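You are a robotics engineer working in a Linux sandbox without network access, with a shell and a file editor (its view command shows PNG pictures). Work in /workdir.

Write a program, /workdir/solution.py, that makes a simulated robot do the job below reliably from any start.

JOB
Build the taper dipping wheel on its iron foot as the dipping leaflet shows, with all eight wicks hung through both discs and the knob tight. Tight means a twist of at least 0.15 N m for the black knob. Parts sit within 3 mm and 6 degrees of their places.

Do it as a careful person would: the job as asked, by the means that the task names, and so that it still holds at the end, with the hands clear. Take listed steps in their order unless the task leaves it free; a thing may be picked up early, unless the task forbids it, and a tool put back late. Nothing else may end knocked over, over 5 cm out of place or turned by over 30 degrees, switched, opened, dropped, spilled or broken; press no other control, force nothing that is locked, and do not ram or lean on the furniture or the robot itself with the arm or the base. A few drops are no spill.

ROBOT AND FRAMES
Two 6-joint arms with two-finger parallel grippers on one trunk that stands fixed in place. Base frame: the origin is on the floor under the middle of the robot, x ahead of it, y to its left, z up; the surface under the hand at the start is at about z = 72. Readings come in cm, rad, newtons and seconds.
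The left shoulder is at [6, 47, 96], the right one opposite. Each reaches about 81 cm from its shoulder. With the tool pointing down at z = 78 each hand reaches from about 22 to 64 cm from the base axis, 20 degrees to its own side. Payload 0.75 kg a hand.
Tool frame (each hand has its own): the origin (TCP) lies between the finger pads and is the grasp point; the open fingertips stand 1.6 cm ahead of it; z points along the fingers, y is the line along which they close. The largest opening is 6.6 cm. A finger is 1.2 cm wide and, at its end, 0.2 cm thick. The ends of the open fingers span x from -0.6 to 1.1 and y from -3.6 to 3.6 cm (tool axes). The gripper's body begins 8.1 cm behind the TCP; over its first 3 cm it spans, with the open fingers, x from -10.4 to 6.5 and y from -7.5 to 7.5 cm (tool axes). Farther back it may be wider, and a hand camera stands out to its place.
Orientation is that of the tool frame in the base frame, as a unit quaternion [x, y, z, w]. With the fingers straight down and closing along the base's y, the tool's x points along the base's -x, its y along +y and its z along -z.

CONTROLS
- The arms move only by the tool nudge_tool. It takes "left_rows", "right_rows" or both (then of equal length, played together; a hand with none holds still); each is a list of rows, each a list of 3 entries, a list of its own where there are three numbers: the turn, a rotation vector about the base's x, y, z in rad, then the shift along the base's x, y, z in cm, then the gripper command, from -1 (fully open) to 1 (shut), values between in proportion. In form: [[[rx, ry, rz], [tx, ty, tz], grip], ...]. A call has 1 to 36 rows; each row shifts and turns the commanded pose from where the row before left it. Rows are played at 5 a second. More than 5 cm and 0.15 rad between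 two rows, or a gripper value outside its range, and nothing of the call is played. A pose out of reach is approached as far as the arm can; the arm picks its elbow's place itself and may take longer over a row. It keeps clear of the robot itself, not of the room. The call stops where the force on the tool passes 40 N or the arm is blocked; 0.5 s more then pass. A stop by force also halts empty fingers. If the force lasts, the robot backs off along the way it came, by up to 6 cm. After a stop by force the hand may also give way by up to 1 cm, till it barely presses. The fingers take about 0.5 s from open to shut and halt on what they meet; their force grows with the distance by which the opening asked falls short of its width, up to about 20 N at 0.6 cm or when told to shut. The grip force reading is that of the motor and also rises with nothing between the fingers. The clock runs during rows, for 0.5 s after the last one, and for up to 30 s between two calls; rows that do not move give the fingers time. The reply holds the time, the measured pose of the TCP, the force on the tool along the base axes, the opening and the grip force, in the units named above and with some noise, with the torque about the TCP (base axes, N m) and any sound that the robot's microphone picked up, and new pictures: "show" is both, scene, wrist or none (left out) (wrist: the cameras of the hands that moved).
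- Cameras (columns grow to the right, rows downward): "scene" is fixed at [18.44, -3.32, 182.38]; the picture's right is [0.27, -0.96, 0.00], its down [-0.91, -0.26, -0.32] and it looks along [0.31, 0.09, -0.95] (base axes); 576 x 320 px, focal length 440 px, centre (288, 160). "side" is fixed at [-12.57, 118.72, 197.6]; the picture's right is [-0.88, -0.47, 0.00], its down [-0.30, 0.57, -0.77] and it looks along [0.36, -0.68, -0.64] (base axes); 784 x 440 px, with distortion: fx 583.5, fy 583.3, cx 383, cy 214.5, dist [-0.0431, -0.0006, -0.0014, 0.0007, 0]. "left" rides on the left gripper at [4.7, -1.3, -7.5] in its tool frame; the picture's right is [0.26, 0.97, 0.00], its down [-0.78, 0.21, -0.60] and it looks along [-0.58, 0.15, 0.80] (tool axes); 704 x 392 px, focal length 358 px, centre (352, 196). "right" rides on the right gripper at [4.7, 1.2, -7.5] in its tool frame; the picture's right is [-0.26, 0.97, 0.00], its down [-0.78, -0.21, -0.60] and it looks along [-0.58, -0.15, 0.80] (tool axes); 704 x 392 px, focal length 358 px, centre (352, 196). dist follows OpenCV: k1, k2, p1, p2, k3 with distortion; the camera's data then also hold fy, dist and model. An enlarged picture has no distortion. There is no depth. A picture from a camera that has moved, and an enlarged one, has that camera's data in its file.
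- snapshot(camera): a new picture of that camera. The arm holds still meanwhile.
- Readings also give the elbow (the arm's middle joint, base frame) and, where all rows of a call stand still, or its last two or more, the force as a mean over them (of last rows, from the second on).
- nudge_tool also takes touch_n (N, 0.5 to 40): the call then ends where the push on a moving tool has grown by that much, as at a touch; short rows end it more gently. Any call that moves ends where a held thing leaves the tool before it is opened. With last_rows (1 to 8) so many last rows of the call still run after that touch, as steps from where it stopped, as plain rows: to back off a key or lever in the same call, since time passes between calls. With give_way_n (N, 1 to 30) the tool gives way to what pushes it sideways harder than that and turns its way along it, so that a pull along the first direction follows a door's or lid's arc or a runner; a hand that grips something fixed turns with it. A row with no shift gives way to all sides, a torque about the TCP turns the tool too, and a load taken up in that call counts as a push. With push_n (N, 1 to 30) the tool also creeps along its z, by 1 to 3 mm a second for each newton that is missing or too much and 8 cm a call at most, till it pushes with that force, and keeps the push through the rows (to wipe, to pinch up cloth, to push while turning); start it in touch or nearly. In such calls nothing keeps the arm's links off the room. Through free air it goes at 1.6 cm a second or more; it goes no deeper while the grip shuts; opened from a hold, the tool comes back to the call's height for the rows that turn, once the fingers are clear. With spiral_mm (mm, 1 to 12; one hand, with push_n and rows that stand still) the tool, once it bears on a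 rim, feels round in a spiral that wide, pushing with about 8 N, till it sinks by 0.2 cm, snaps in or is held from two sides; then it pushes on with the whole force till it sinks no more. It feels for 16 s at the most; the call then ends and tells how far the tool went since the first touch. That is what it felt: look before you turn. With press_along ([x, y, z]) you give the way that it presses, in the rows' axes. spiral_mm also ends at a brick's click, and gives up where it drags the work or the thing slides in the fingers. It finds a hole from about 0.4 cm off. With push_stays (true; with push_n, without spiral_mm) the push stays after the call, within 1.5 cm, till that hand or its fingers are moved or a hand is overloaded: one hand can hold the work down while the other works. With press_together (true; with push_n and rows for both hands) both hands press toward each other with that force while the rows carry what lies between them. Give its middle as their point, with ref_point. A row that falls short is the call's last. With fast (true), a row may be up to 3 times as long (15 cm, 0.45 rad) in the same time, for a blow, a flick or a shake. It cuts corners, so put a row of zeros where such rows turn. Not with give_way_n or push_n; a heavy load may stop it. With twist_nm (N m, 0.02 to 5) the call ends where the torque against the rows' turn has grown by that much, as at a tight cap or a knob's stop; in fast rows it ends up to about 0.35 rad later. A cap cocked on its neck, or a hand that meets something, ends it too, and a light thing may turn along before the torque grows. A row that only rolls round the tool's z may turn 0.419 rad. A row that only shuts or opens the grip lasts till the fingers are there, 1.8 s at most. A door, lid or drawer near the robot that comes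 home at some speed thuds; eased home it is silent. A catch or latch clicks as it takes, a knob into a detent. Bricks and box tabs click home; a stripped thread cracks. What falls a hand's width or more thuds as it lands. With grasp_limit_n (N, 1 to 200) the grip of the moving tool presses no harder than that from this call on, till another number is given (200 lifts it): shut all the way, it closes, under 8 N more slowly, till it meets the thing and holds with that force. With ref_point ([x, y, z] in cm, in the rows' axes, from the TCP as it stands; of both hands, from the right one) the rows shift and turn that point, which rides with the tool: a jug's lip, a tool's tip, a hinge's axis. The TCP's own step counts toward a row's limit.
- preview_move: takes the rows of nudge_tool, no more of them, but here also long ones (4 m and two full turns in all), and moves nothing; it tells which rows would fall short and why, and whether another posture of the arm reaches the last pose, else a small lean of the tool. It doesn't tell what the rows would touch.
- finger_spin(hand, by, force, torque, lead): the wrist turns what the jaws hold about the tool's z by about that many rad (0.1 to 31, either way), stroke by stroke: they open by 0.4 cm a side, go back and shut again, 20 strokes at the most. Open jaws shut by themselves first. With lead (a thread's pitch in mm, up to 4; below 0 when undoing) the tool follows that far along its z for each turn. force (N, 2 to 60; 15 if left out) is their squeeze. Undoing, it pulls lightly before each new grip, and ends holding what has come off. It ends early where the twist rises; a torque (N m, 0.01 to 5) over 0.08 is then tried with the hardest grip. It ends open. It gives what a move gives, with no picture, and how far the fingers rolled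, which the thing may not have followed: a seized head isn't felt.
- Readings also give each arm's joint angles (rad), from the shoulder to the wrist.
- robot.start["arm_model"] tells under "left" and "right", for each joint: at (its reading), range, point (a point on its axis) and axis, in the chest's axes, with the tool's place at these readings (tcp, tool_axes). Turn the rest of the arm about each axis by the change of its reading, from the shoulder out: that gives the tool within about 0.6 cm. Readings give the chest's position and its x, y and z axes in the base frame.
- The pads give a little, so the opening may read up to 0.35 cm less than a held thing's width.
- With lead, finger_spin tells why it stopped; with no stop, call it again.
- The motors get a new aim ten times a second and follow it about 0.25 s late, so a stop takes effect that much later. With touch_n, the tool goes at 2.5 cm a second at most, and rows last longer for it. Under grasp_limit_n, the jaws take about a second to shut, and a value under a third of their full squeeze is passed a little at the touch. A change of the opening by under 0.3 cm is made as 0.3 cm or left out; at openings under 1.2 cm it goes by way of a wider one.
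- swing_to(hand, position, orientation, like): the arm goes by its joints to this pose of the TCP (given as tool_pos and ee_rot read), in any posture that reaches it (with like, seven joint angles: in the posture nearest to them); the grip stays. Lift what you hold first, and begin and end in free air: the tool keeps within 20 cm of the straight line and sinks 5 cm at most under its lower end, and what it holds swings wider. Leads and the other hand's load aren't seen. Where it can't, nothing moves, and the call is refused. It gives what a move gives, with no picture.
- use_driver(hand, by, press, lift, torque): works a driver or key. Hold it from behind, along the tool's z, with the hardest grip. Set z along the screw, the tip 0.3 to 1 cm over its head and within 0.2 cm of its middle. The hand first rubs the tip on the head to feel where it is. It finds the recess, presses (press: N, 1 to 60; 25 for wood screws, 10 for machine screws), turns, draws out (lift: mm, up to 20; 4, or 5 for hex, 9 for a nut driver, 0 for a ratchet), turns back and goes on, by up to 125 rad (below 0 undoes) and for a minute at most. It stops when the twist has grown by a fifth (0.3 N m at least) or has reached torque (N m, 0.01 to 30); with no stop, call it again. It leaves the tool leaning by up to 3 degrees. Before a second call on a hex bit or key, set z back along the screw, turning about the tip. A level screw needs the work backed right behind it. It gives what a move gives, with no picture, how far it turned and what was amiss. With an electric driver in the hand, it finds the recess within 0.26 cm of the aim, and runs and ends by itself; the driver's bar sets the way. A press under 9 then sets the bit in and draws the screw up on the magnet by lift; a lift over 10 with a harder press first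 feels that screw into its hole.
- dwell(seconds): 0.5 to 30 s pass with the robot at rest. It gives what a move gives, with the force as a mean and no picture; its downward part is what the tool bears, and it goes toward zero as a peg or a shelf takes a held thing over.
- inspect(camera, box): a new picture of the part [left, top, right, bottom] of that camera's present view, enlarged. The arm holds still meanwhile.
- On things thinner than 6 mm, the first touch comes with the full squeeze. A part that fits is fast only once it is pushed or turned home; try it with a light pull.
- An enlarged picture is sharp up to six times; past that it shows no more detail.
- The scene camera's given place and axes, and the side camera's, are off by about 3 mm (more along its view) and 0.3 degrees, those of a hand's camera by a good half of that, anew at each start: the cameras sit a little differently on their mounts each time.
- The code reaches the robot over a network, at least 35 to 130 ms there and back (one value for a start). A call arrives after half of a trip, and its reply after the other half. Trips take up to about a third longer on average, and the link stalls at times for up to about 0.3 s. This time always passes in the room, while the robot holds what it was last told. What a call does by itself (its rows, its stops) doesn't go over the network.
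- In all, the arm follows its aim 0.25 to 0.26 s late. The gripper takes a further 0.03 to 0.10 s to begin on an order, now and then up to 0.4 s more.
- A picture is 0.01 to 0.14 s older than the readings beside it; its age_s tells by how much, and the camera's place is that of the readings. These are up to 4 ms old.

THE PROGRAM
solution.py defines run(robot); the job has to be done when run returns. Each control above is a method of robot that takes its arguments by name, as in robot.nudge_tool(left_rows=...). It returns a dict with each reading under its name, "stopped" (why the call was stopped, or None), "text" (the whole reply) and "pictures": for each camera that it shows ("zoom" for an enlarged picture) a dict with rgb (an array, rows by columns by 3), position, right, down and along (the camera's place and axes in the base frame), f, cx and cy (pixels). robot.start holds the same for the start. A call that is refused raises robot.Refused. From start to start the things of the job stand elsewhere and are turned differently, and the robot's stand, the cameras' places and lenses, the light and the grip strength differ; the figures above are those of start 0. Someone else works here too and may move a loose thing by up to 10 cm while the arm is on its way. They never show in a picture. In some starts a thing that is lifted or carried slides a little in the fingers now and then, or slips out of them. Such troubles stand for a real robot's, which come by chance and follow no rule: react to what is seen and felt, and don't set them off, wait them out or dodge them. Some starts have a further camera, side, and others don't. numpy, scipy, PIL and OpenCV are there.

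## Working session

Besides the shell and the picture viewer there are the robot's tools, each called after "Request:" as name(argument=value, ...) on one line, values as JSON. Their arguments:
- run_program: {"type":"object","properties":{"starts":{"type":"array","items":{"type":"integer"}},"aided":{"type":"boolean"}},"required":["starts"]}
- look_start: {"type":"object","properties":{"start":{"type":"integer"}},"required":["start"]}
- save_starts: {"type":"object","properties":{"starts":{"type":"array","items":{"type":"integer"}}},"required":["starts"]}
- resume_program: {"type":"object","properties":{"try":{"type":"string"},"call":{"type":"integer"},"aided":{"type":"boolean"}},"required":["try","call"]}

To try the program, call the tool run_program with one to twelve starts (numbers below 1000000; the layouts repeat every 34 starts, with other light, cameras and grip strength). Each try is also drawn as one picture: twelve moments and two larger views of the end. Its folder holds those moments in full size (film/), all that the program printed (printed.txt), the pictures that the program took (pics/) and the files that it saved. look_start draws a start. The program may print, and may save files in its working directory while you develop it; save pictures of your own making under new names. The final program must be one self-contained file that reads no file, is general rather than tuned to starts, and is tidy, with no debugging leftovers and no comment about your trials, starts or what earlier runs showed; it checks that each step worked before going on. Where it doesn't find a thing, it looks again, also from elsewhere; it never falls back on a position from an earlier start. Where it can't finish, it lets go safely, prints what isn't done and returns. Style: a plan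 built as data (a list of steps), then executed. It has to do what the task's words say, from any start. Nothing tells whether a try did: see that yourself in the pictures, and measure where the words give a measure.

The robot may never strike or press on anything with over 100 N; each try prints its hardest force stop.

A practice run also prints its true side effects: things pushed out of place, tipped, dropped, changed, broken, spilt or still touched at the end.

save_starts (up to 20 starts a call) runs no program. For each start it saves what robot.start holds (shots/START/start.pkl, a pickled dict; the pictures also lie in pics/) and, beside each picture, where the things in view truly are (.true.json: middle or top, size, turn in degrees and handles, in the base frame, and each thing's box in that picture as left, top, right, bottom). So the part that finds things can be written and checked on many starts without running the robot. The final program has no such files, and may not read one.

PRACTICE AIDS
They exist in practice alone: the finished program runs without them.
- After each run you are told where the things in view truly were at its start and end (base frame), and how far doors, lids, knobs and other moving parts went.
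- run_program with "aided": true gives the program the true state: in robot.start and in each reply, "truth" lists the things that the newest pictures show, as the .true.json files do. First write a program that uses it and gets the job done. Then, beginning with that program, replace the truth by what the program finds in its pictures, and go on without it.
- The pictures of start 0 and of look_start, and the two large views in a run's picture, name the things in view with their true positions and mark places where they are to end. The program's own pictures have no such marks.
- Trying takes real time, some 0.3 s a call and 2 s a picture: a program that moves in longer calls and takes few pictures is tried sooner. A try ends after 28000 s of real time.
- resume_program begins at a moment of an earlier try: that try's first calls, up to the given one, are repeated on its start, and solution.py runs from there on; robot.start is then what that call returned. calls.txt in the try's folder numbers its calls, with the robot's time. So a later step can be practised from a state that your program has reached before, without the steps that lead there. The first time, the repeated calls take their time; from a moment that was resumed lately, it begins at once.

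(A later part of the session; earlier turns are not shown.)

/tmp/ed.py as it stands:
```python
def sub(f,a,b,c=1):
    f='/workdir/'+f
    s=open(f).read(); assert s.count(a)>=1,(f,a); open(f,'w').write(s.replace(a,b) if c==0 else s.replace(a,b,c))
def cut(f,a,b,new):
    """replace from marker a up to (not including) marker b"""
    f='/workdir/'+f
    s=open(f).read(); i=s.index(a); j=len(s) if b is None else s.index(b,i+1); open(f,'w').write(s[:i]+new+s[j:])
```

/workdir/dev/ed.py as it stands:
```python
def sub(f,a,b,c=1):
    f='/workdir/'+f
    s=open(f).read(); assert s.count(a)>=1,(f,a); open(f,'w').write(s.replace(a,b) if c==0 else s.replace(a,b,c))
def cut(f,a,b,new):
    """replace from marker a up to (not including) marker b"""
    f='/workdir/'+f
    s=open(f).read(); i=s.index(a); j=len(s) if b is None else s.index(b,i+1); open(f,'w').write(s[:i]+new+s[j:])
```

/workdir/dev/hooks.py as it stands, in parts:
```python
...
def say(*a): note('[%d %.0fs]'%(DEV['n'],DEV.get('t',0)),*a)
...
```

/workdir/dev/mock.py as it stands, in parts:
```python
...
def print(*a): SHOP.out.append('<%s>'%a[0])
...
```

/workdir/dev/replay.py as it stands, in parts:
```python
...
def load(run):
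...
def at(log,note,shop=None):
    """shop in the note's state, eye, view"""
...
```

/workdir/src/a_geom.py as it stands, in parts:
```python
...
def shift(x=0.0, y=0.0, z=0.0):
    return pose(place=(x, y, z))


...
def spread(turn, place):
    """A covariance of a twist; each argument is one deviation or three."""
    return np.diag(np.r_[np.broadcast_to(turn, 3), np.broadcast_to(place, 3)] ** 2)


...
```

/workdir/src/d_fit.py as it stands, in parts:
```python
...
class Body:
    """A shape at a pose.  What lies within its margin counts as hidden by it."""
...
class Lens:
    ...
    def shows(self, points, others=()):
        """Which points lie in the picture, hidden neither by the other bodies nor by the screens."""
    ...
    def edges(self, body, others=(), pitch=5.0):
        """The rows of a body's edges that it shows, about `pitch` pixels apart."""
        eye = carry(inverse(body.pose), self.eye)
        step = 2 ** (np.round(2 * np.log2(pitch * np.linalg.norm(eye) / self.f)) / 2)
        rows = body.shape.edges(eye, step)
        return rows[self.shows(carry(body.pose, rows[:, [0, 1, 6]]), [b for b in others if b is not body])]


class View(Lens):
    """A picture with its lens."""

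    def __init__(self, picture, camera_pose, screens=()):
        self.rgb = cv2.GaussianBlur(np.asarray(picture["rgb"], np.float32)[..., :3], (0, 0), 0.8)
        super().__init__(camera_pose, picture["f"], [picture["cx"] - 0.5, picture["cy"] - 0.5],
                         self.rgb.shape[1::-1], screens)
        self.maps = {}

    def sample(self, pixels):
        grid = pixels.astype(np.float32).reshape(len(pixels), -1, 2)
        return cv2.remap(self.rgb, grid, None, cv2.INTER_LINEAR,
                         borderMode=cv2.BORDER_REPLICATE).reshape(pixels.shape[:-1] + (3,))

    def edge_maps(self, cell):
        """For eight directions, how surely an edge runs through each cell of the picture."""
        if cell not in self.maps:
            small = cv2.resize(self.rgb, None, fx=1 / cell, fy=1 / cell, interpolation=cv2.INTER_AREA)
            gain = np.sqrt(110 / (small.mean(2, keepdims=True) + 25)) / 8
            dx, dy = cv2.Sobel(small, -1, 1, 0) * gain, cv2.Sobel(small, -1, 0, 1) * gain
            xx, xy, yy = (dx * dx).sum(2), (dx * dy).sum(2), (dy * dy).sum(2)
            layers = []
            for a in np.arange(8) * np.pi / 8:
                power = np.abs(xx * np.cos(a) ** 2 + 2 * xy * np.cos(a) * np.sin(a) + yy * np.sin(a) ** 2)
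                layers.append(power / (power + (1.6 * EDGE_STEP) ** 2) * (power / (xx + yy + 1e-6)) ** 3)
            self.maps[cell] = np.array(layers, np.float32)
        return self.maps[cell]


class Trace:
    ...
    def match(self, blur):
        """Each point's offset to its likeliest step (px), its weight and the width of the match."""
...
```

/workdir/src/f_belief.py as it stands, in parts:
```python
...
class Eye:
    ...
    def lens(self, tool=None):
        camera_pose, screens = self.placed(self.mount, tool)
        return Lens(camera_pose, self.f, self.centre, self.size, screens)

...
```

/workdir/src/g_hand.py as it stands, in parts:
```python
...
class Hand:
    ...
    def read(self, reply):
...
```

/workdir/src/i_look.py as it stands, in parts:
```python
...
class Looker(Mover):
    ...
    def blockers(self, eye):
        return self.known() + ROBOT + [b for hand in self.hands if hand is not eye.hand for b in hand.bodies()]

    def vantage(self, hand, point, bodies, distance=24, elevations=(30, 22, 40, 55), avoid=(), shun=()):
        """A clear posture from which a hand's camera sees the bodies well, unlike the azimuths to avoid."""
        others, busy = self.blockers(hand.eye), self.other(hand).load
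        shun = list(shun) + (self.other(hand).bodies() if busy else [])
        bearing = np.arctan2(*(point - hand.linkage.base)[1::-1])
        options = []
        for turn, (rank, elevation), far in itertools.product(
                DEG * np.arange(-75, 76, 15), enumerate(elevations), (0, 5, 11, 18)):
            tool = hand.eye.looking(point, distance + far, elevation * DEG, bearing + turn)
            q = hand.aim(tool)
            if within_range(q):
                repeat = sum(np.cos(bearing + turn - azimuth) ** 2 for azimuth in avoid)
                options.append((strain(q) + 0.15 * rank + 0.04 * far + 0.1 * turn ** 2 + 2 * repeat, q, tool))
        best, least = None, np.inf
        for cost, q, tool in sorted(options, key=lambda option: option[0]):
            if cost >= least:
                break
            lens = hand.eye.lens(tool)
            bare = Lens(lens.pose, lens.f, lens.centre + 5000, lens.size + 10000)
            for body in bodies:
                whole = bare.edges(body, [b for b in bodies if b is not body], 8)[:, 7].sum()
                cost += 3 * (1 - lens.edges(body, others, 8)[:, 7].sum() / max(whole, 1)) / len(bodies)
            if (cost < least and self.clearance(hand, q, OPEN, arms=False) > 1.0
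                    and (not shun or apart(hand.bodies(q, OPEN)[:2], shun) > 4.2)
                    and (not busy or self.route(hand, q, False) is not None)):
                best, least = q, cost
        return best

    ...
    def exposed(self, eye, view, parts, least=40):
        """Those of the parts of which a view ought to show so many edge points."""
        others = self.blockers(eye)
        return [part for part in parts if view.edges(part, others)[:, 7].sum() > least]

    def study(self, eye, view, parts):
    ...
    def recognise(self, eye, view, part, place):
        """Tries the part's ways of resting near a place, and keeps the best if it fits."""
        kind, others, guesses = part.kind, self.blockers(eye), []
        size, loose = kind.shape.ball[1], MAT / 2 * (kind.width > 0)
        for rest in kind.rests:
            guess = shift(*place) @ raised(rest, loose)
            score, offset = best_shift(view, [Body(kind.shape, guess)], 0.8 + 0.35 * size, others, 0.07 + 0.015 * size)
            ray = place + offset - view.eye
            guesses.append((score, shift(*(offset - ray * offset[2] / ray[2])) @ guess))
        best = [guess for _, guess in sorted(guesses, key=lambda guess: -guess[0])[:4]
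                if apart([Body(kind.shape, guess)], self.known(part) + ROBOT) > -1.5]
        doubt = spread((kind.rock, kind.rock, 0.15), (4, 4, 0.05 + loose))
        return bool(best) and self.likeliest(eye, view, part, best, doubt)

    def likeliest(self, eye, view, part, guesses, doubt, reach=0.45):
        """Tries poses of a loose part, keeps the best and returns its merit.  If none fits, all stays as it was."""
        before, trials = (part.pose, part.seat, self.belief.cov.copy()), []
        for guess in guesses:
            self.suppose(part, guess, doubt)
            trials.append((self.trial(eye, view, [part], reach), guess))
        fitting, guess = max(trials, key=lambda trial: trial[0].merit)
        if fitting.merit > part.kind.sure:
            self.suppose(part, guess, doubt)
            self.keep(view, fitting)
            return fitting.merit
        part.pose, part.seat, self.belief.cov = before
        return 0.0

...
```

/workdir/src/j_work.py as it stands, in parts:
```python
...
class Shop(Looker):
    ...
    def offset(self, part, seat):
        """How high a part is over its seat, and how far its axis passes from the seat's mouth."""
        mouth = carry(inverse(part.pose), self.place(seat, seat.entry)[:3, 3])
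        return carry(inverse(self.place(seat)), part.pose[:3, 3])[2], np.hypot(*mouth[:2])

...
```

View /tmp/m.png

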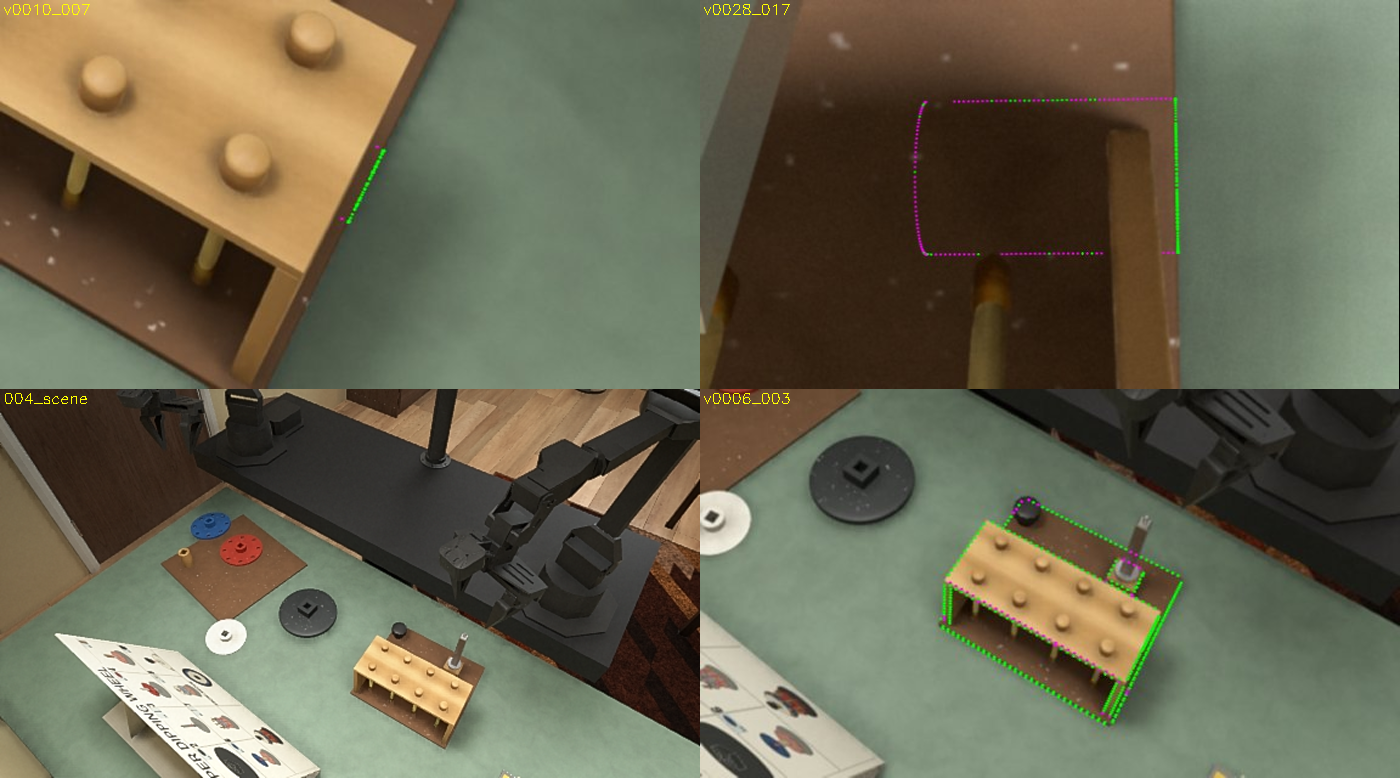

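```bash
cd /workdir && cat > /tmp/e4.py <<'EOF'
exec(open('/workdir/dev/ed.py').read())
L='src/i_look.py'
cut(L,'''            guesses.append((score, shift(*(offset - ray''','''    def likeliest(self''','''            guess = shift(*(offset - ray * offset[2] / ray[2])) @ guess
            if view.showing(Body(kind.shape, guess), others) > 0.45 * view.showing(Body(kind.shape, guess)):
                guesses.append((score, guess))
        best = [guess for _, guess in sorted(guesses, key=lambda guess: -guess[0])[:4]]
        doubt = spread((kind.rock, kind.rock, 0.15), (4, 4, 0.05 + loose))
        return bool(best and self.likeliest(eye, view, part, best, doubt))

''')
sub(L,'''        others = self.blockers(eye)
        return [part for part in parts if view.edges(part, others)[:, 7].sum() > least]
''','''        others = self.blockers(eye)
        return [part for part in parts if view.showing(part, others) > least]
''')
sub(L,'''                whole = bare.edges(body, [b for b in bodies if b is not body], 8)[:, 7].sum()
                cost += 3 * (1 - lens.edges(body, others, 8)[:, 7].sum() / max(whole, 1)) / len(bodies)
''','''                cost += 3 * (1 - lens.showing(body, others, 8) / max(bare.showing(body, bodies, 8), 1)) / len(bodies)
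''')
sub('src/d_fit.py','''

class View(Lens):''','''
    def showing(self, body, others=(), pitch=5.0):
        """The worth of all the edge points of a body that it shows."""
        return self.edges(body, others, pitch)[:, 7].sum()


class View(Lens):''')
EOF
python3 /tmp/e4.py; cat > /tmp/r3.py <<'EOF'
exec(open('/workdir/dev/replay.py').read())
import glob,sys,re
np.set_printoptions(precision=2,suppress=True,linewidth=200)
runs=sorted(os.path.basename(p) for r in ('018','019','020','021') for p in glob.glob('runs/%s_*'%r))[int(sys.argv[1])::2]
tot=0
for run in runs:
    log=load(run); said={}
    for l in open('runs/%s/say.txt'%run):
        m=re.match(r'\[(\d+) .*recognise \w+ [a-z ]+\[[^\]]*\] (\S+) ',l)
        if m: said[int(m[1])]=(m[2] not in('False','0.0'),l.strip()[-62:])
    for note in log['notes']:
        if note['kind']!='recognise' or not said.get(note['n'],(0,))[0]: continue
        shop,eye,view=at(log,note); part=shop.parts[note['parts'][0]]
        ok=shop.recognise(eye,view,part,note['place']); tot+=1
        frac=view.showing(part,shop.blockers(eye))/view.showing(part) if ok else 0
        if not ok or frac<.6: print(run,note['n'],eye.name,part.name,ok,'%.2f'%frac,said[note['n']][1],flush=True)
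print(tot)
EOF
(python3 /tmp/r3.py 0 > /tmp/r3a.txt 2>&1 & python3 /tmp/r3.py 1 > /tmp/r3b.txt 2>&1; wait); cat /tmp/r3a.txt /tmp/r3b.txt | cut -c1-150
```

```text
019_start1 20 scene sleeve False 0.00 .90/1', '0.00/0'] err [ 2.74 85.1  -1.2 ] yaw 17.0 tilt 90.0/0
019_start4 103 right sleeve False 0.00 6/4', '0.12/0'] err [24.29 49.04 72.28] yaw -26.1 tilt 90.3/90
019_start4 710 right sleeve False 0.00 0', '0.59/8'] err [-11.87 102.7   72.32] yaw -8.9 tilt 94.7/90
019_start8 5 scene rack False 0.00 0.39/2', '0.35/2'] err [ 0.16 -0.06  0.01] yaw -0.3 tilt 0.1/0
019_start8 316 right wick False 0.00 .60/0', '0.58/0'] err [-0.82 -3.28 -0.31] yaw 8.8 tilt 88.5/87
019_start8 419 right wick False 0.00 .26/0', '0.61/0'] err [-0.81 -3.29 -0.33] yaw 9.8 tilt 88.4/87
019_start8 625 right wick False 0.00 .60/1', '0.23/0'] err [-0.67 -3.04 -0.52] yaw 7.2 tilt 88.7/87
019_start8 836 right wick False 0.00 .30/0', '0.31/0'] err [-0.76 -3.2  -0.38] yaw 9.8 tilt 88.3/87
020_start48 10 scene sleeve True 0.57 .30/2', '0.27/1'] err [-2.6  76.3  -1.59] yaw 10.9 tilt 99.9/0
020_start6 214 left post True 0.57 79/1', '0.49/0'] err [37.8  -1.26 -0.44] yaw -6.5 tilt 93.8/92
020_start6 220 left post True 0.58 45/1', '0.43/1'] err [44.29 -2.29 -0.3 ] yaw -7.6 tilt 92.9/92
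021_start11 8 scene blue disc True 0.51 '0.59/1', '0.59/1'] err [ 0.35  0.61 -0.59] yaw 0.5 tilt 1.5/0
165
019_start6 59 left post False 0.00 /0', '0.40/0'] err [-15.1  -19.2   -8.39] yaw 14.6 tilt 92.6/0
019_start6 71 left post False 0.00 /1', '0.47/0'] err [-15.43 -22.83  -8.75] yaw -4.4 tilt 95.0/0
019_start6 81 left post False 0.00 0/2', '0.65/0'] err [ 33.55 -43.42  -8.46] yaw 6.3 tilt 93.2/0
019_start6 112 left post False 0.00 5', '0.52/6'] err [-14.98 -34.28  -8.55] yaw -22.2 tilt 93.8/0
019_start6 119 right post False 0.00 /1', '0.59/0'] err [ 33.62 -35.1   -8.53] yaw -8.2 tilt 94.0/0
019_start6 132 left post False 0.00 /1', '0.21/0'] err [-15.4  -22.72  -8.69] yaw -4.7 tilt 94.7/0
019_start6 144 left post False 0.00 /2', '0.61/3'] err [-15.34 -19.46  -9.19] yaw 16.1 tilt 97.4/0
019_start6 163 left post False 0.00 /1', '0.46/0'] err [-15.32 -23.1   -8.6 ] yaw -4.4 tilt 94.2/0
019_start6 175 left post False 0.00 /3', '0.49/2'] err [-15.23 -19.3   -9.14] yaw 15.7 tilt 97.2/0
019_start6 194 left post False 0.00 /0', '0.57/1'] err [-15.34 -23.67  -8.7 ] yaw -4.6 tilt 94.9/0
019_start6 206 left post False 0.00 /0', '0.51/2'] err [-15.   -19.16  -8.22] yaw 14.6 tilt 91.9/0
019_start6 214 left post False 0.00 /0', '0.66/3'] err [ 33.78 -43.94  -8.4 ] yaw 16.3 tilt 92.8/0
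019_start6 221 right post False 0.00 /0', '0.35/1'] err [ 34.12 -34.74  -8.62] yaw 17.3 tilt 94.0/0
019_start6 235 left post False 0.00 2', '0.58/1'] err [ 34.1  -14.87  -8.54] yaw -12.7 tilt 93.9/0
019_start6 282 left post True 0.58 0.73/1', '0.44/1'] err [52.18 -9.6  -8.47] yaw 0.4 tilt 93.4/0
019_start6 287 left post False 0.00 /0', '0.56/0'] err [ 48.17 -63.62  -8.43] yaw 42.3 tilt 93.3/0
019_start6 319 left post False 0.00 0/2', '0.60/0'] err [ 33.63 -43.9   -8.47] yaw 6.5 tilt 93.2/0
019_start6 334 left post False 0.00 /0', '0.59/4'] err [-15.28 -19.41  -9.21] yaw 16.0 tilt 97.3/0
019_start6 353 left post False 0.00 /1', '0.48/0'] err [-15.38 -22.51  -8.62] yaw -4.2 tilt 94.4/0
019_start6 360 right post False 0.00 9/1', '0.32/1'] err [-18.31 -44.44  -8.67] yaw 9.8 tilt 94.8/0
019_start6 370 left post False 0.00 /0', '0.41/0'] err [-15.04 -20.56  -8.26] yaw 14.8 tilt 92.5/0
019_start6 384 right post False 0.00 /3', '0.33/1'] err [ 33.95 -34.98  -8.49] yaw 17.0 tilt 93.4/0
019_start6 411 left post False 0.00 6', '0.36/0'] err [-15.07 -34.26  -8.58] yaw -22.3 tilt 94.3/0
019_start6 418 right post False 0.00 2/2', '0.55/0'] err [ 33.57 -35.04  -8.55] yaw 7.2 tilt 93.8/0
019_start6 429 left post False 0.00 /2', '0.62/3'] err [-15.25 -21.17  -8.62] yaw 15.6 tilt 94.3/0
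019_start6 444 right post False 0.00 9/1', '0.49/1'] err [-18.45 -44.45  -8.59] yaw 9.8 tilt 94.2/0
019_start6 482 left post False 0.00 /0', '0.02/0'] err [ 48.84 -64.25  -8.34] yaw 41.3 tilt 92.8/0
019_start6 508 left post True 0.58 0.47/1', '0.48/1'] err [53.52 -9.46 -8.48] yaw 0.4 tilt 93.6/0
020_start47 8 scene blue disc False 0.00 .52/3', '0.35/3'] err [-2.03  0.06 -0.19] yaw -44.6 tilt 4.2/5
020_start8 5 scene rack False 0.00 0.85/3', '0.41/0'] err [ 0.19 -0.08  0.  ] yaw -0.3 tilt 0.1/0
021_start13 22 scene sleeve True 0.49 .89/1', '0.00/1'] err [ 3.7  67.04 -1.12] yaw -9.9 tilt 87.9/0
021_start19 10 scene sleeve True 0.48 73/0', '0.74/0'] err [-6.61 75.01 -1.2 ] yaw -20.2 tilt 89.9/0
021_start47 8 scene blue disc False 0.00 0.46/11', '0.33/4'] err [-2.02  0.04 -0.24] yaw 0.4 tilt 4.0/5
189
```

```bash
cd /workdir && cat src/i_look.py && diff -r src bak/s5; cat /tmp/r3.py; cat build.py
```

```text
# ---------------------------------------------------------------- looking

VIEW_NOISE = spread(0.1 * DEG, 0.045)
SEEN = 0.5


@dataclass
class Fitting:
    """How well each part lies on a picture's edges, how unlikely that is, and what it teaches."""
    shares: list
    surprise: float
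    lesson: tuple

    @property
    def good(self):
        return min(self.shares) > SEEN and self.surprise < 35 + 10 * len(self.shares)

    @property
    def merit(self):
        return min(self.shares) * self.good


def on_bench(points):
    return (points[..., 0] > 17) & (points[..., 0] < 100) & (np.abs(points[..., 1] + 5) < 57)


class Looker(Mover):
    """Finds things and measures where they are."""

    def place(self, seat, height=0.0, turn=0.0):
        base = self.named[seat.base].pose if seat.base else np.eye(4)
        return base @ raised(seat.pose, height) @ turn_z(turn)

    def sit(self, part, seat, turn=0.0, proud=0.0):
        part.seat, part.turn, part.proud, part.lift = seat, turn, proud, seat.hover
        self.belief.tie(part, self.named[seat.base], raised(seat.pose, proud) @ turn_z(turn), seat.play)

    def stack(self, base):
        """A part and all that sits on it, from the bottom up."""
        return [base] + [p for part in self.parts if part.seat and part.seat.base == base.name for p in self.stack(part)]

    def root(self, part):
        return self.root(self.named[part.seat.base]) if part.seat else part

    def shake(self, base):
        """Allows for a stack having shifted a little, and its parts within their play."""
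        self.belief.loosen(base, base.kind.drift)
        for part in self.stack(base)[1:]:
            self.sit(part, part.seat, part.turn, part.proud)

    def blockers(self, eye):
        return self.known() + ROBOT + [b for hand in self.hands if hand is not eye.hand for b in hand.bodies()]

    def vantage(self, hand, point, bodies, distance=24, elevations=(30, 22, 40, 55), avoid=(), shun=()):
        """A clear posture from which a hand's camera sees the bodies well, unlike the azimuths to avoid."""
        others, busy = self.blockers(hand.eye), self.other(hand).load
        shun = list(shun) + (self.other(hand).bodies() if busy else [])
        bearing = np.arctan2(*(point - hand.linkage.base)[1::-1])
        options = []
        for turn, (rank, elevation), far in itertools.product(
                DEG * np.arange(-75, 76, 15), enumerate(elevations), (0, 5, 11, 18)):
            tool = hand.eye.looking(point, distance + far, elevation * DEG, bearing + turn)
            q = hand.aim(tool)
            if within_range(q):
                repeat = sum(np.cos(bearing + turn - azimuth) ** 2 for azimuth in avoid)
                options.append((strain(q) + 0.15 * rank + 0.04 * far + 0.1 * turn ** 2 + 2 * repeat, q, tool))
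        best, least = None, np.inf
        for cost, q, tool in sorted(options, key=lambda option: option[0]):
            if cost >= least:
                break
            lens = hand.eye.lens(tool)
            bare = Lens(lens.pose, lens.f, lens.centre + 5000, lens.size + 10000)
            for body in bodies:
                cost += 3 * (1 - lens.showing(body, others, 8) / max(bare.showing(body, bodies, 8), 1)) / len(bodies)
            if (cost < least and self.clearance(hand, q, OPEN, arms=False) > 1.0
                    and (not shun or apart(hand.bodies(q, OPEN)[:2], shun) > 4.2)
                    and (not busy or self.route(hand, q, False) is not None)):
                best, least = q, cost
        return best

    def picture(self, eye, points=None, border=1.0):
        """A view of the camera, enlarged round the points."""
        if points is not None:
            lens = eye.lens()
            pixels, depth = lens.project(points)
            half = np.ptp(pixels, axis=0) / 2 + border * lens.f / np.median(depth)
            half = lens.size / 2 * max((2 * half / lens.size).max(), 1 / 5.8)
            if half[0] < 0.45 * lens.size[0]:
                middle = np.clip((pixels.min(0) + pixels.max(0)) / 2, half, lens.size - half)
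                corners = [int(v) for v in np.r_[middle - half, middle + half]]
                return eye.view(self.call("inspect", camera=eye.name, box=corners)["pictures"]["zoom"])
        return eye.view(self.call("snapshot", camera=eye.name)["pictures"][eye.name])

    def doubts(self, eye, view, parts):
        """The rows that tie a view and parts to the belief, and the joint covariance of their twists."""
        rows = np.vstack([self.belief.rows(eye.links(view))] + [self.belief.rows(p.links()) for p in parts])
        noise = [VIEW_NOISE]
        for part in parts:
            sight = part.middle - view.eye
            noise.append(spread(0.1 * DEG, 0.012) + block_diag(
                np.zeros((3, 3)), np.outer(sight, sight) * (0.005 / part.kind.girth) ** 2))
        return rows, rows @ self.belief.cov @ rows.T + block_diag(*noise)

    def trial(self, eye, view, parts, reach, start=None):
        """Fits parts to a view without keeping the result.  The first part may be given a pose to start from."""
        things, others = [view] + parts, self.blockers(eye)
        centre = [thing.pose for thing in things]
        rows, prior = self.doubts(eye, view, parts)
        if start is not None:
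            parts[0].pose = start
        elif reach > 0.45:
            view.pose = shift(*-best_shift(view, parts, reach, others, np.clip(reach / 12, 0.1, 0.3))[1]) @ view.pose
        left = fit(view, parts, prior, np.clip(reach, 0.25, 0.7), others, centre)
        shares = [agreement(view, part, others) for part in parts]
        twists = np.concatenate([between(a, b.pose) for a, b in zip(centre, things)])
        for thing, before in zip(things, centre):
            thing.pose = before
        return Fitting(shares, twists @ np.linalg.solve(prior, twists), (rows, prior, twists, left))

    def keep(self, view, fitting):
        self.belief.learn(*fitting.lesson)
        view.pose = nudged(view.pose, fitting.lesson[2][:6])

    def reach(self, eye, parts):
        """How far from where they are expected the parts may show."""
        lens = eye.lens()
        prior, most = self.doubts(eye, lens, parts)[1], 0.0
        for k, part in enumerate(parts, 1):
            rows = np.c_[-np.cross(part.middle - lens.eye, np.eye(3)), -np.eye(3),
                         np.cross(part.middle - part.pose[:3, 3], np.eye(3)), np.eye(3)]
            slots = np.r_[0:6, 6 * k:6 * k + 6]
            most = max(most, np.linalg.eigvalsh(rows @ prior[np.ix_(slots, slots)] @ rows.T)[-1])
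        return min(3.2 * np.sqrt(most), 7.0)

    def exposed(self, eye, view, parts, least=40):
        """Those of the parts of which a view ought to show so many edge points."""
        others = self.blockers(eye)
        return [part for part in parts if view.showing(part, others) > least]

    def study(self, eye, view, parts):
        """Learns from those of the parts that a view shows where they are expected.  Returns these."""
        parts = self.exposed(eye, view, parts, 15)
        while parts:
            fitting = self.trial(eye, view, parts, self.reach(eye, parts))
            if fitting.good:
                self.keep(view, fitting)
                break
            parts.pop(int(np.argmin(fitting.shares)))
        return parts

    def look(self, eye, parts, points=None):
        if points is None:
            points = np.vstack([carry(p.pose, p.shape.corners) for p in parts])
        return self.study(eye, self.picture(eye, points, 0.5 + self.reach(eye, parts)), parts)

    def gone(self, part, eyes):
        """Whether a part fails to show to the first of these cameras that has a good view of its place."""
        for eye in eyes:
            view = self.picture(eye, carry(part.pose, part.shape.corners))
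            if self.exposed(eye, view, [part]):
                return self.trial(eye, view, [part], 0.7).shares[0] < 0.3
        return False

    def paints(self, eye, view, *paints):
        """The points of the bench in a coarse view, and for each paint a mask of where it shows."""
        rgb = cv2.resize(view.rgb, None, fx=0.5, fy=0.5, interpolation=cv2.INTER_AREA) + 8
        pixels = np.dstack(np.meshgrid(np.arange(rgb.shape[1]), np.arange(rgb.shape[0]))) * 2 + 0.5
        ground = view.on_level(pixels, TABLE + MAT + 0.15)
        free = view.shows(ground.reshape(-1, 3), self.blockers(eye)).reshape(rgb.shape[:2])
        bench = free & on_bench(ground)
        if bench.sum() < 500:
            return [ground] + [np.zeros(free.shape, np.uint8) for _ in paints]
        tones = np.log(np.dstack([rgb[..., 0] / rgb[..., 1], rgb[..., 2] / rgb[..., 1], rgb.mean(2)]))
        dullness = tones[bench][:, :2].max(1)
        tones -= np.median(tones[bench][dullness < np.percentile(dullness, 25)], axis=0)
        return [ground] + [np.uint8(PAINTS[paint](*tones.transpose(2, 0, 1)) & free) for paint in paints]

    def bare_spots(self, radius):
        """Places where the fixed camera sees nothing but table within a radius."""
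        view = self.picture(self.scene)
        ground, green = self.paints(self.scene, view, "green")
        room = cv2.distanceTransform(cv2.medianBlur(green, 3), cv2.DIST_L2, 3) * 2 * view.project(ground)[1] / view.f
        cells = np.unique(np.round(ground[(room > radius + 0.7) & on_bench(ground)][:, :2]), axis=0)
        return np.c_[cells, np.full(len(cells), TABLE)]

    def blobs(self, eye, view, kind):
        """The places on the bench where a view shows about as much of a paint as the kind has."""
        ground, green, mask = self.paints(eye, view, "green", kind.paint)
        top = ground[cv2.erode(green, np.ones((4, 4))) > 0][:, :2]
        top = cv2.convexHull(np.float32(top)) if len(top) > 50 else None
        if kind.area[0] > 4:
            mask = cv2.morphologyEx(mask, cv2.MORPH_OPEN, np.ones((2, 2)))
        found = []
        for contour in cv2.findContours(cv2.dilate(mask, np.ones((2, 2))), cv2.RETR_EXTERNAL, cv2.CHAIN_APPROX_SIMPLE)[0]:
            rim = view.on_level(contour[:, 0] * 2 - 0.5, TABLE + kind.spot)
            moments = cv2.moments(cv2.convexHull(rim[:, :2].astype(np.float32)))
            if kind.area[0] < moments["m00"] < kind.area[1]:
                place = np.array([moments["m10"] / moments["m00"], moments["m01"] / moments["m00"], TABLE])
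                solid = cv2.contourArea(rim[:, :2].astype(np.float32)) / moments["m00"]
                if top is not None and on_bench(place) and cv2.pointPolygonTest(top, place[:2], True) > -0.3 * kind.girth ** 2:
                    found.append((abs(np.log(moments["m00"] ** 2 / np.prod(kind.area))) - 3 * solid, place))
        return [place for _, place in sorted(found, key=lambda blob: blob[0])]

    def recognise(self, eye, view, part, place):
        """Tries the part's ways of resting near a place, and keeps the best if it fits."""
        kind, others, guesses = part.kind, self.blockers(eye), []
        size, loose = kind.shape.ball[1], MAT / 2 * (kind.width > 0)
        for rest in kind.rests:
            guess = shift(*place) @ raised(rest, loose)
            score, offset = best_shift(view, [Body(kind.shape, guess)], 0.8 + 0.35 * size, others, 0.07 + 0.015 * size)
            ray = place + offset - view.eye
            guess = shift(*(offset - ray * offset[2] / ray[2])) @ guess
            if view.showing(Body(kind.shape, guess), others) > 0.45 * view.showing(Body(kind.shape, guess)):
                guesses.append((score, guess))
        best = [guess for _, guess in sorted(guesses, key=lambda guess: -guess[0])[:4]]
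        doubt = spread((kind.rock, kind.rock, 0.15), (4, 4, 0.05 + loose))
        return bool(best and self.likeliest(eye, view, part, best, doubt))

    def likeliest(self, eye, view, part, guesses, doubt, reach=0.45):
        """Tries poses of a loose part, keeps the best and returns its merit.  If none fits, all stays as it was."""
        before, trials = (part.pose, part.seat, self.belief.cov.copy()), []
        for guess in guesses:
            self.suppose(part, guess, doubt)
            trials.append((self.trial(eye, view, [part], reach), guess))
        fitting, guess = max(trials, key=lambda trial: trial[0].merit)
        if fitting.merit > part.kind.sure:
            self.suppose(part, guess, doubt)
            self.keep(view, fitting)
            return fitting.merit
        part.pose, part.seat, self.belief.cov = before
        return 0.0

    def suppose(self, part, guess, doubt):
        """Sets a loose part's pose.  The doubt is in the base's axes."""
        part.pose, part.seat = guess, None
        self.belief.reset(part, both(guess).T @ doubt @ both(guess) + spread((0, 0, 0.15), 0))

    def spot(self, eye, view, part):
        """Seeks a part in a view, and takes a closer picture of what may be it."""
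        middle, size = part.shape.ball
        for place in self.blobs(eye, view, part.kind)[:3]:
            closer = self.picture(eye, [place + part.kind.spot * UP], 1.0 + 1.2 * size)
            if self.recognise(eye, closer, part, place):
                return True
        return False

    def gauge_fingers(self, hand, view):
        """Finds how the camera sits on its hand from the fingertips in its picture."""
        tips = Body(fingertip_shape(hand.linkage.sign, round(hand.opening, 2)), hand.tool)
        rows = np.vstack([self.belief.rows([(hand.eye, both(hand.tool))]), self.belief.rows([])])
        prior = rows @ self.belief.cov @ rows.T + block_diag(spread(1e-3, 0.01), spread(0.003, 0.03))
        centre, screens, view.screens = [view.pose, tips.pose], view.screens, []
        view.pose = shift(*-best_shift(view, [tips], 0.6, grain=0.04)[1]) @ view.pose
        left = fit(view, [tips], prior, 0.2, centre=centre)
        good = agreement(view, tips) > 0.7
        if good:
            self.belief.learn(rows, prior, np.r_[between(centre[0], view.pose), between(centre[1], tips.pose)], left)
        view.pose, view.screens = centre[0], screens
        return good

    def watch(self, hand, point, bodies, **wishes):
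        """Takes a hand to where it sees the bodies.  Returns whether there is such a place."""
        q = self.vantage(hand, point, bodies, **wishes)
        if q is not None:
            self.travel(hand, q, OPEN)
        return q is not None

    def free_hands(self, point):
        """The empty hands that can get near a point, the nearer one first."""
        hands = sorted(self.hands, key=lambda hand: np.linalg.norm(hand.linkage.base - point))
        return [hand for hand in hands if not hand.load and np.linalg.norm(hand.linkage.base - point) < 95]

    def sees(self, part, *stand_ins):
        """Whether a part, or a stand-in on its stack, shows where it is believed to be in the view of an empty hand."""
        for hand in self.free_hands(part.middle):
            if self.watch(hand, part.middle, [part], distance=30, elevations=(45, 35, 55)):
                self.shake(self.root(part))
                if {part, *stand_ins} & set(self.look(hand.eye, self.stack(self.root(part)), carry(part.pose, part.shape.corners))):
                    return True
        return False

    def tell_bore(self, part):
        """Looks into a part's bore to tell how its square is turned, and which end has the bevel."""
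        axis = part.pose[:3, 2]
        sideways = [np.arctan2(axis[0], -axis[1])] * 2 if abs(axis[2]) < 0.5 else []
        guesses = [part.pose @ twin for twin in part.kind.twins]
        for hand in self.free_hands(part.middle):
            if self.watch(hand, part.middle, [part], elevations=(40, 32, 50), avoid=sideways):
                view = self.picture(hand.eye, carry(part.pose, part.shape.corners), 1.5)
                if self.likeliest(hand.eye, view, part, guesses, spread(0.03, 0.4), 1.2):
                    return
        raise Trouble(f"the {part.name} is not where it was")

    def find(self, part, last=None):
        """Seeks a loose part with the hands' cameras, nearest to its last place first."""
        part.pose, part.seat, part.lift = None, None, LIFT
        spots = [np.array([x, y, TABLE]) for x in (46, 32, 62) for y in (0, -24, 26, -42, 44)]
        if last is not None:
            last = np.r_[last[:2], TABLE]
            spots = sorted(spots + [last], key=lambda spot: np.linalg.norm(spot - last))
        for elevations in ((60, 70, 50), (40, 30)):
            for spot in spots:
                for hand in self.free_hands(spot)[:1 + (abs(spot[1]) < 15)]:
                    if self.watch(hand, spot, [], distance=40, elevations=elevations):
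                        view = self.picture(hand.eye)
                        self.study(hand.eye, view, self.known())
                        if self.spot(hand.eye, view, part) and self.sees(part):
                            return
                        part.pose = None
        raise Trouble(f"the {part.name} is nowhere to be seen")
diff -r src/d_fit.py bak/s5/d_fit.py
65,68d64
<     def showing(self, body, others=(), pitch=5.0):
<         """The worth of all the edge points of a body that it shows."""
<         return self.edges(body, others, pitch)[:, 7].sum()
< 
diff -r src/i_look.py bak/s5/i_look.py
76c76,77
<                 cost += 3 * (1 - lens.showing(body, others, 8) / max(bare.showing(body, bodies, 8), 1)) / len(bodies)
---
>                 whole = bare.edges(body, [b for b in bodies if b is not body], 8)[:, 7].sum()
>                 cost += 3 * (1 - lens.edges(body, others, 8)[:, 7].sum() / max(whole, 1)) / len(bodies)
140c141
<         return [part for part in parts if view.showing(part, others) > least]
---
>         return [part for part in parts if view.edges(part, others)[:, 7].sum() > least]
214,217c215,217
<             guess = shift(*(offset - ray * offset[2] / ray[2])) @ guess
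<             if view.showing(Body(kind.shape, guess), others) > 0.45 * view.showing(Body(kind.shape, guess)):
<                 guesses.append((score, guess))
<         best = [guess for _, guess in sorted(guesses, key=lambda guess: -guess[0])[:4]]
---
>             guesses.append((score, shift(*(offset - ray * offset[2] / ray[2])) @ guess))
>         best = [guess for _, guess in sorted(guesses, key=lambda guess: -guess[0])[:4]
>                 if apart([Body(kind.shape, guess)], self.known(part) + ROBOT) > -1.5]
219c219
<         return bool(best and self.likeliest(eye, view, part, best, doubt))
---
>         return bool(best) and self.likeliest(eye, view, part, best, doubt)
exec(open('/workdir/dev/replay.py').read())
import glob,sys,re
np.set_printoptions(precision=2,suppress=True,linewidth=200)
runs=sorted(os.path.basename(p) for r in ('018','019','020','021') for p in glob.glob('runs/%s_*'%r))[int(sys.argv[1])::2]
tot=0
for run in runs:
    log=load(run); said={}
    for l in open('runs/%s/say.txt'%run):
        m=re.match(r'\[(\d+) .*recognise \w+ [a-z ]+\[[^\]]*\] (\S+) ',l)
        if m: said[int(m[1])]=(m[2] not in('False','0.0'),l.strip()[-62:])
    for note in log['notes']:
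        if note['kind']!='recognise' or not said.get(note['n'],(0,))[0]: continue
        shop,eye,view=at(log,note); part=shop.parts[note['parts'][0]]
        ok=shop.recognise(eye,view,part,note['place']); tot+=1
        frac=view.showing(part,shop.blockers(eye))/view.showing(part) if ok else 0
        if not ok or frac<.6: print(run,note['n'],eye.name,part.name,ok,'%.2f'%frac,said[note['n']][1],flush=True)
print(tot)
"""build.py [dev MAIN.py | final]"""
import sys,glob
src=''.join(open(f).read() for f in sorted(glob.glob('/workdir/src/*.py')))
if sys.argv[1]=='dev':
    src+='\n\n'+open('/workdir/dev/hooks.py').read()
    for f in sys.argv[2:]: src+='\n\n'+open(f).read()
    src+='\n\nrun=logged(run)\n'
open('/workdir/solution.py','w').write(src)
compile(src,'solution.py','exec'); print(len(src.splitlines()),'lines')
```

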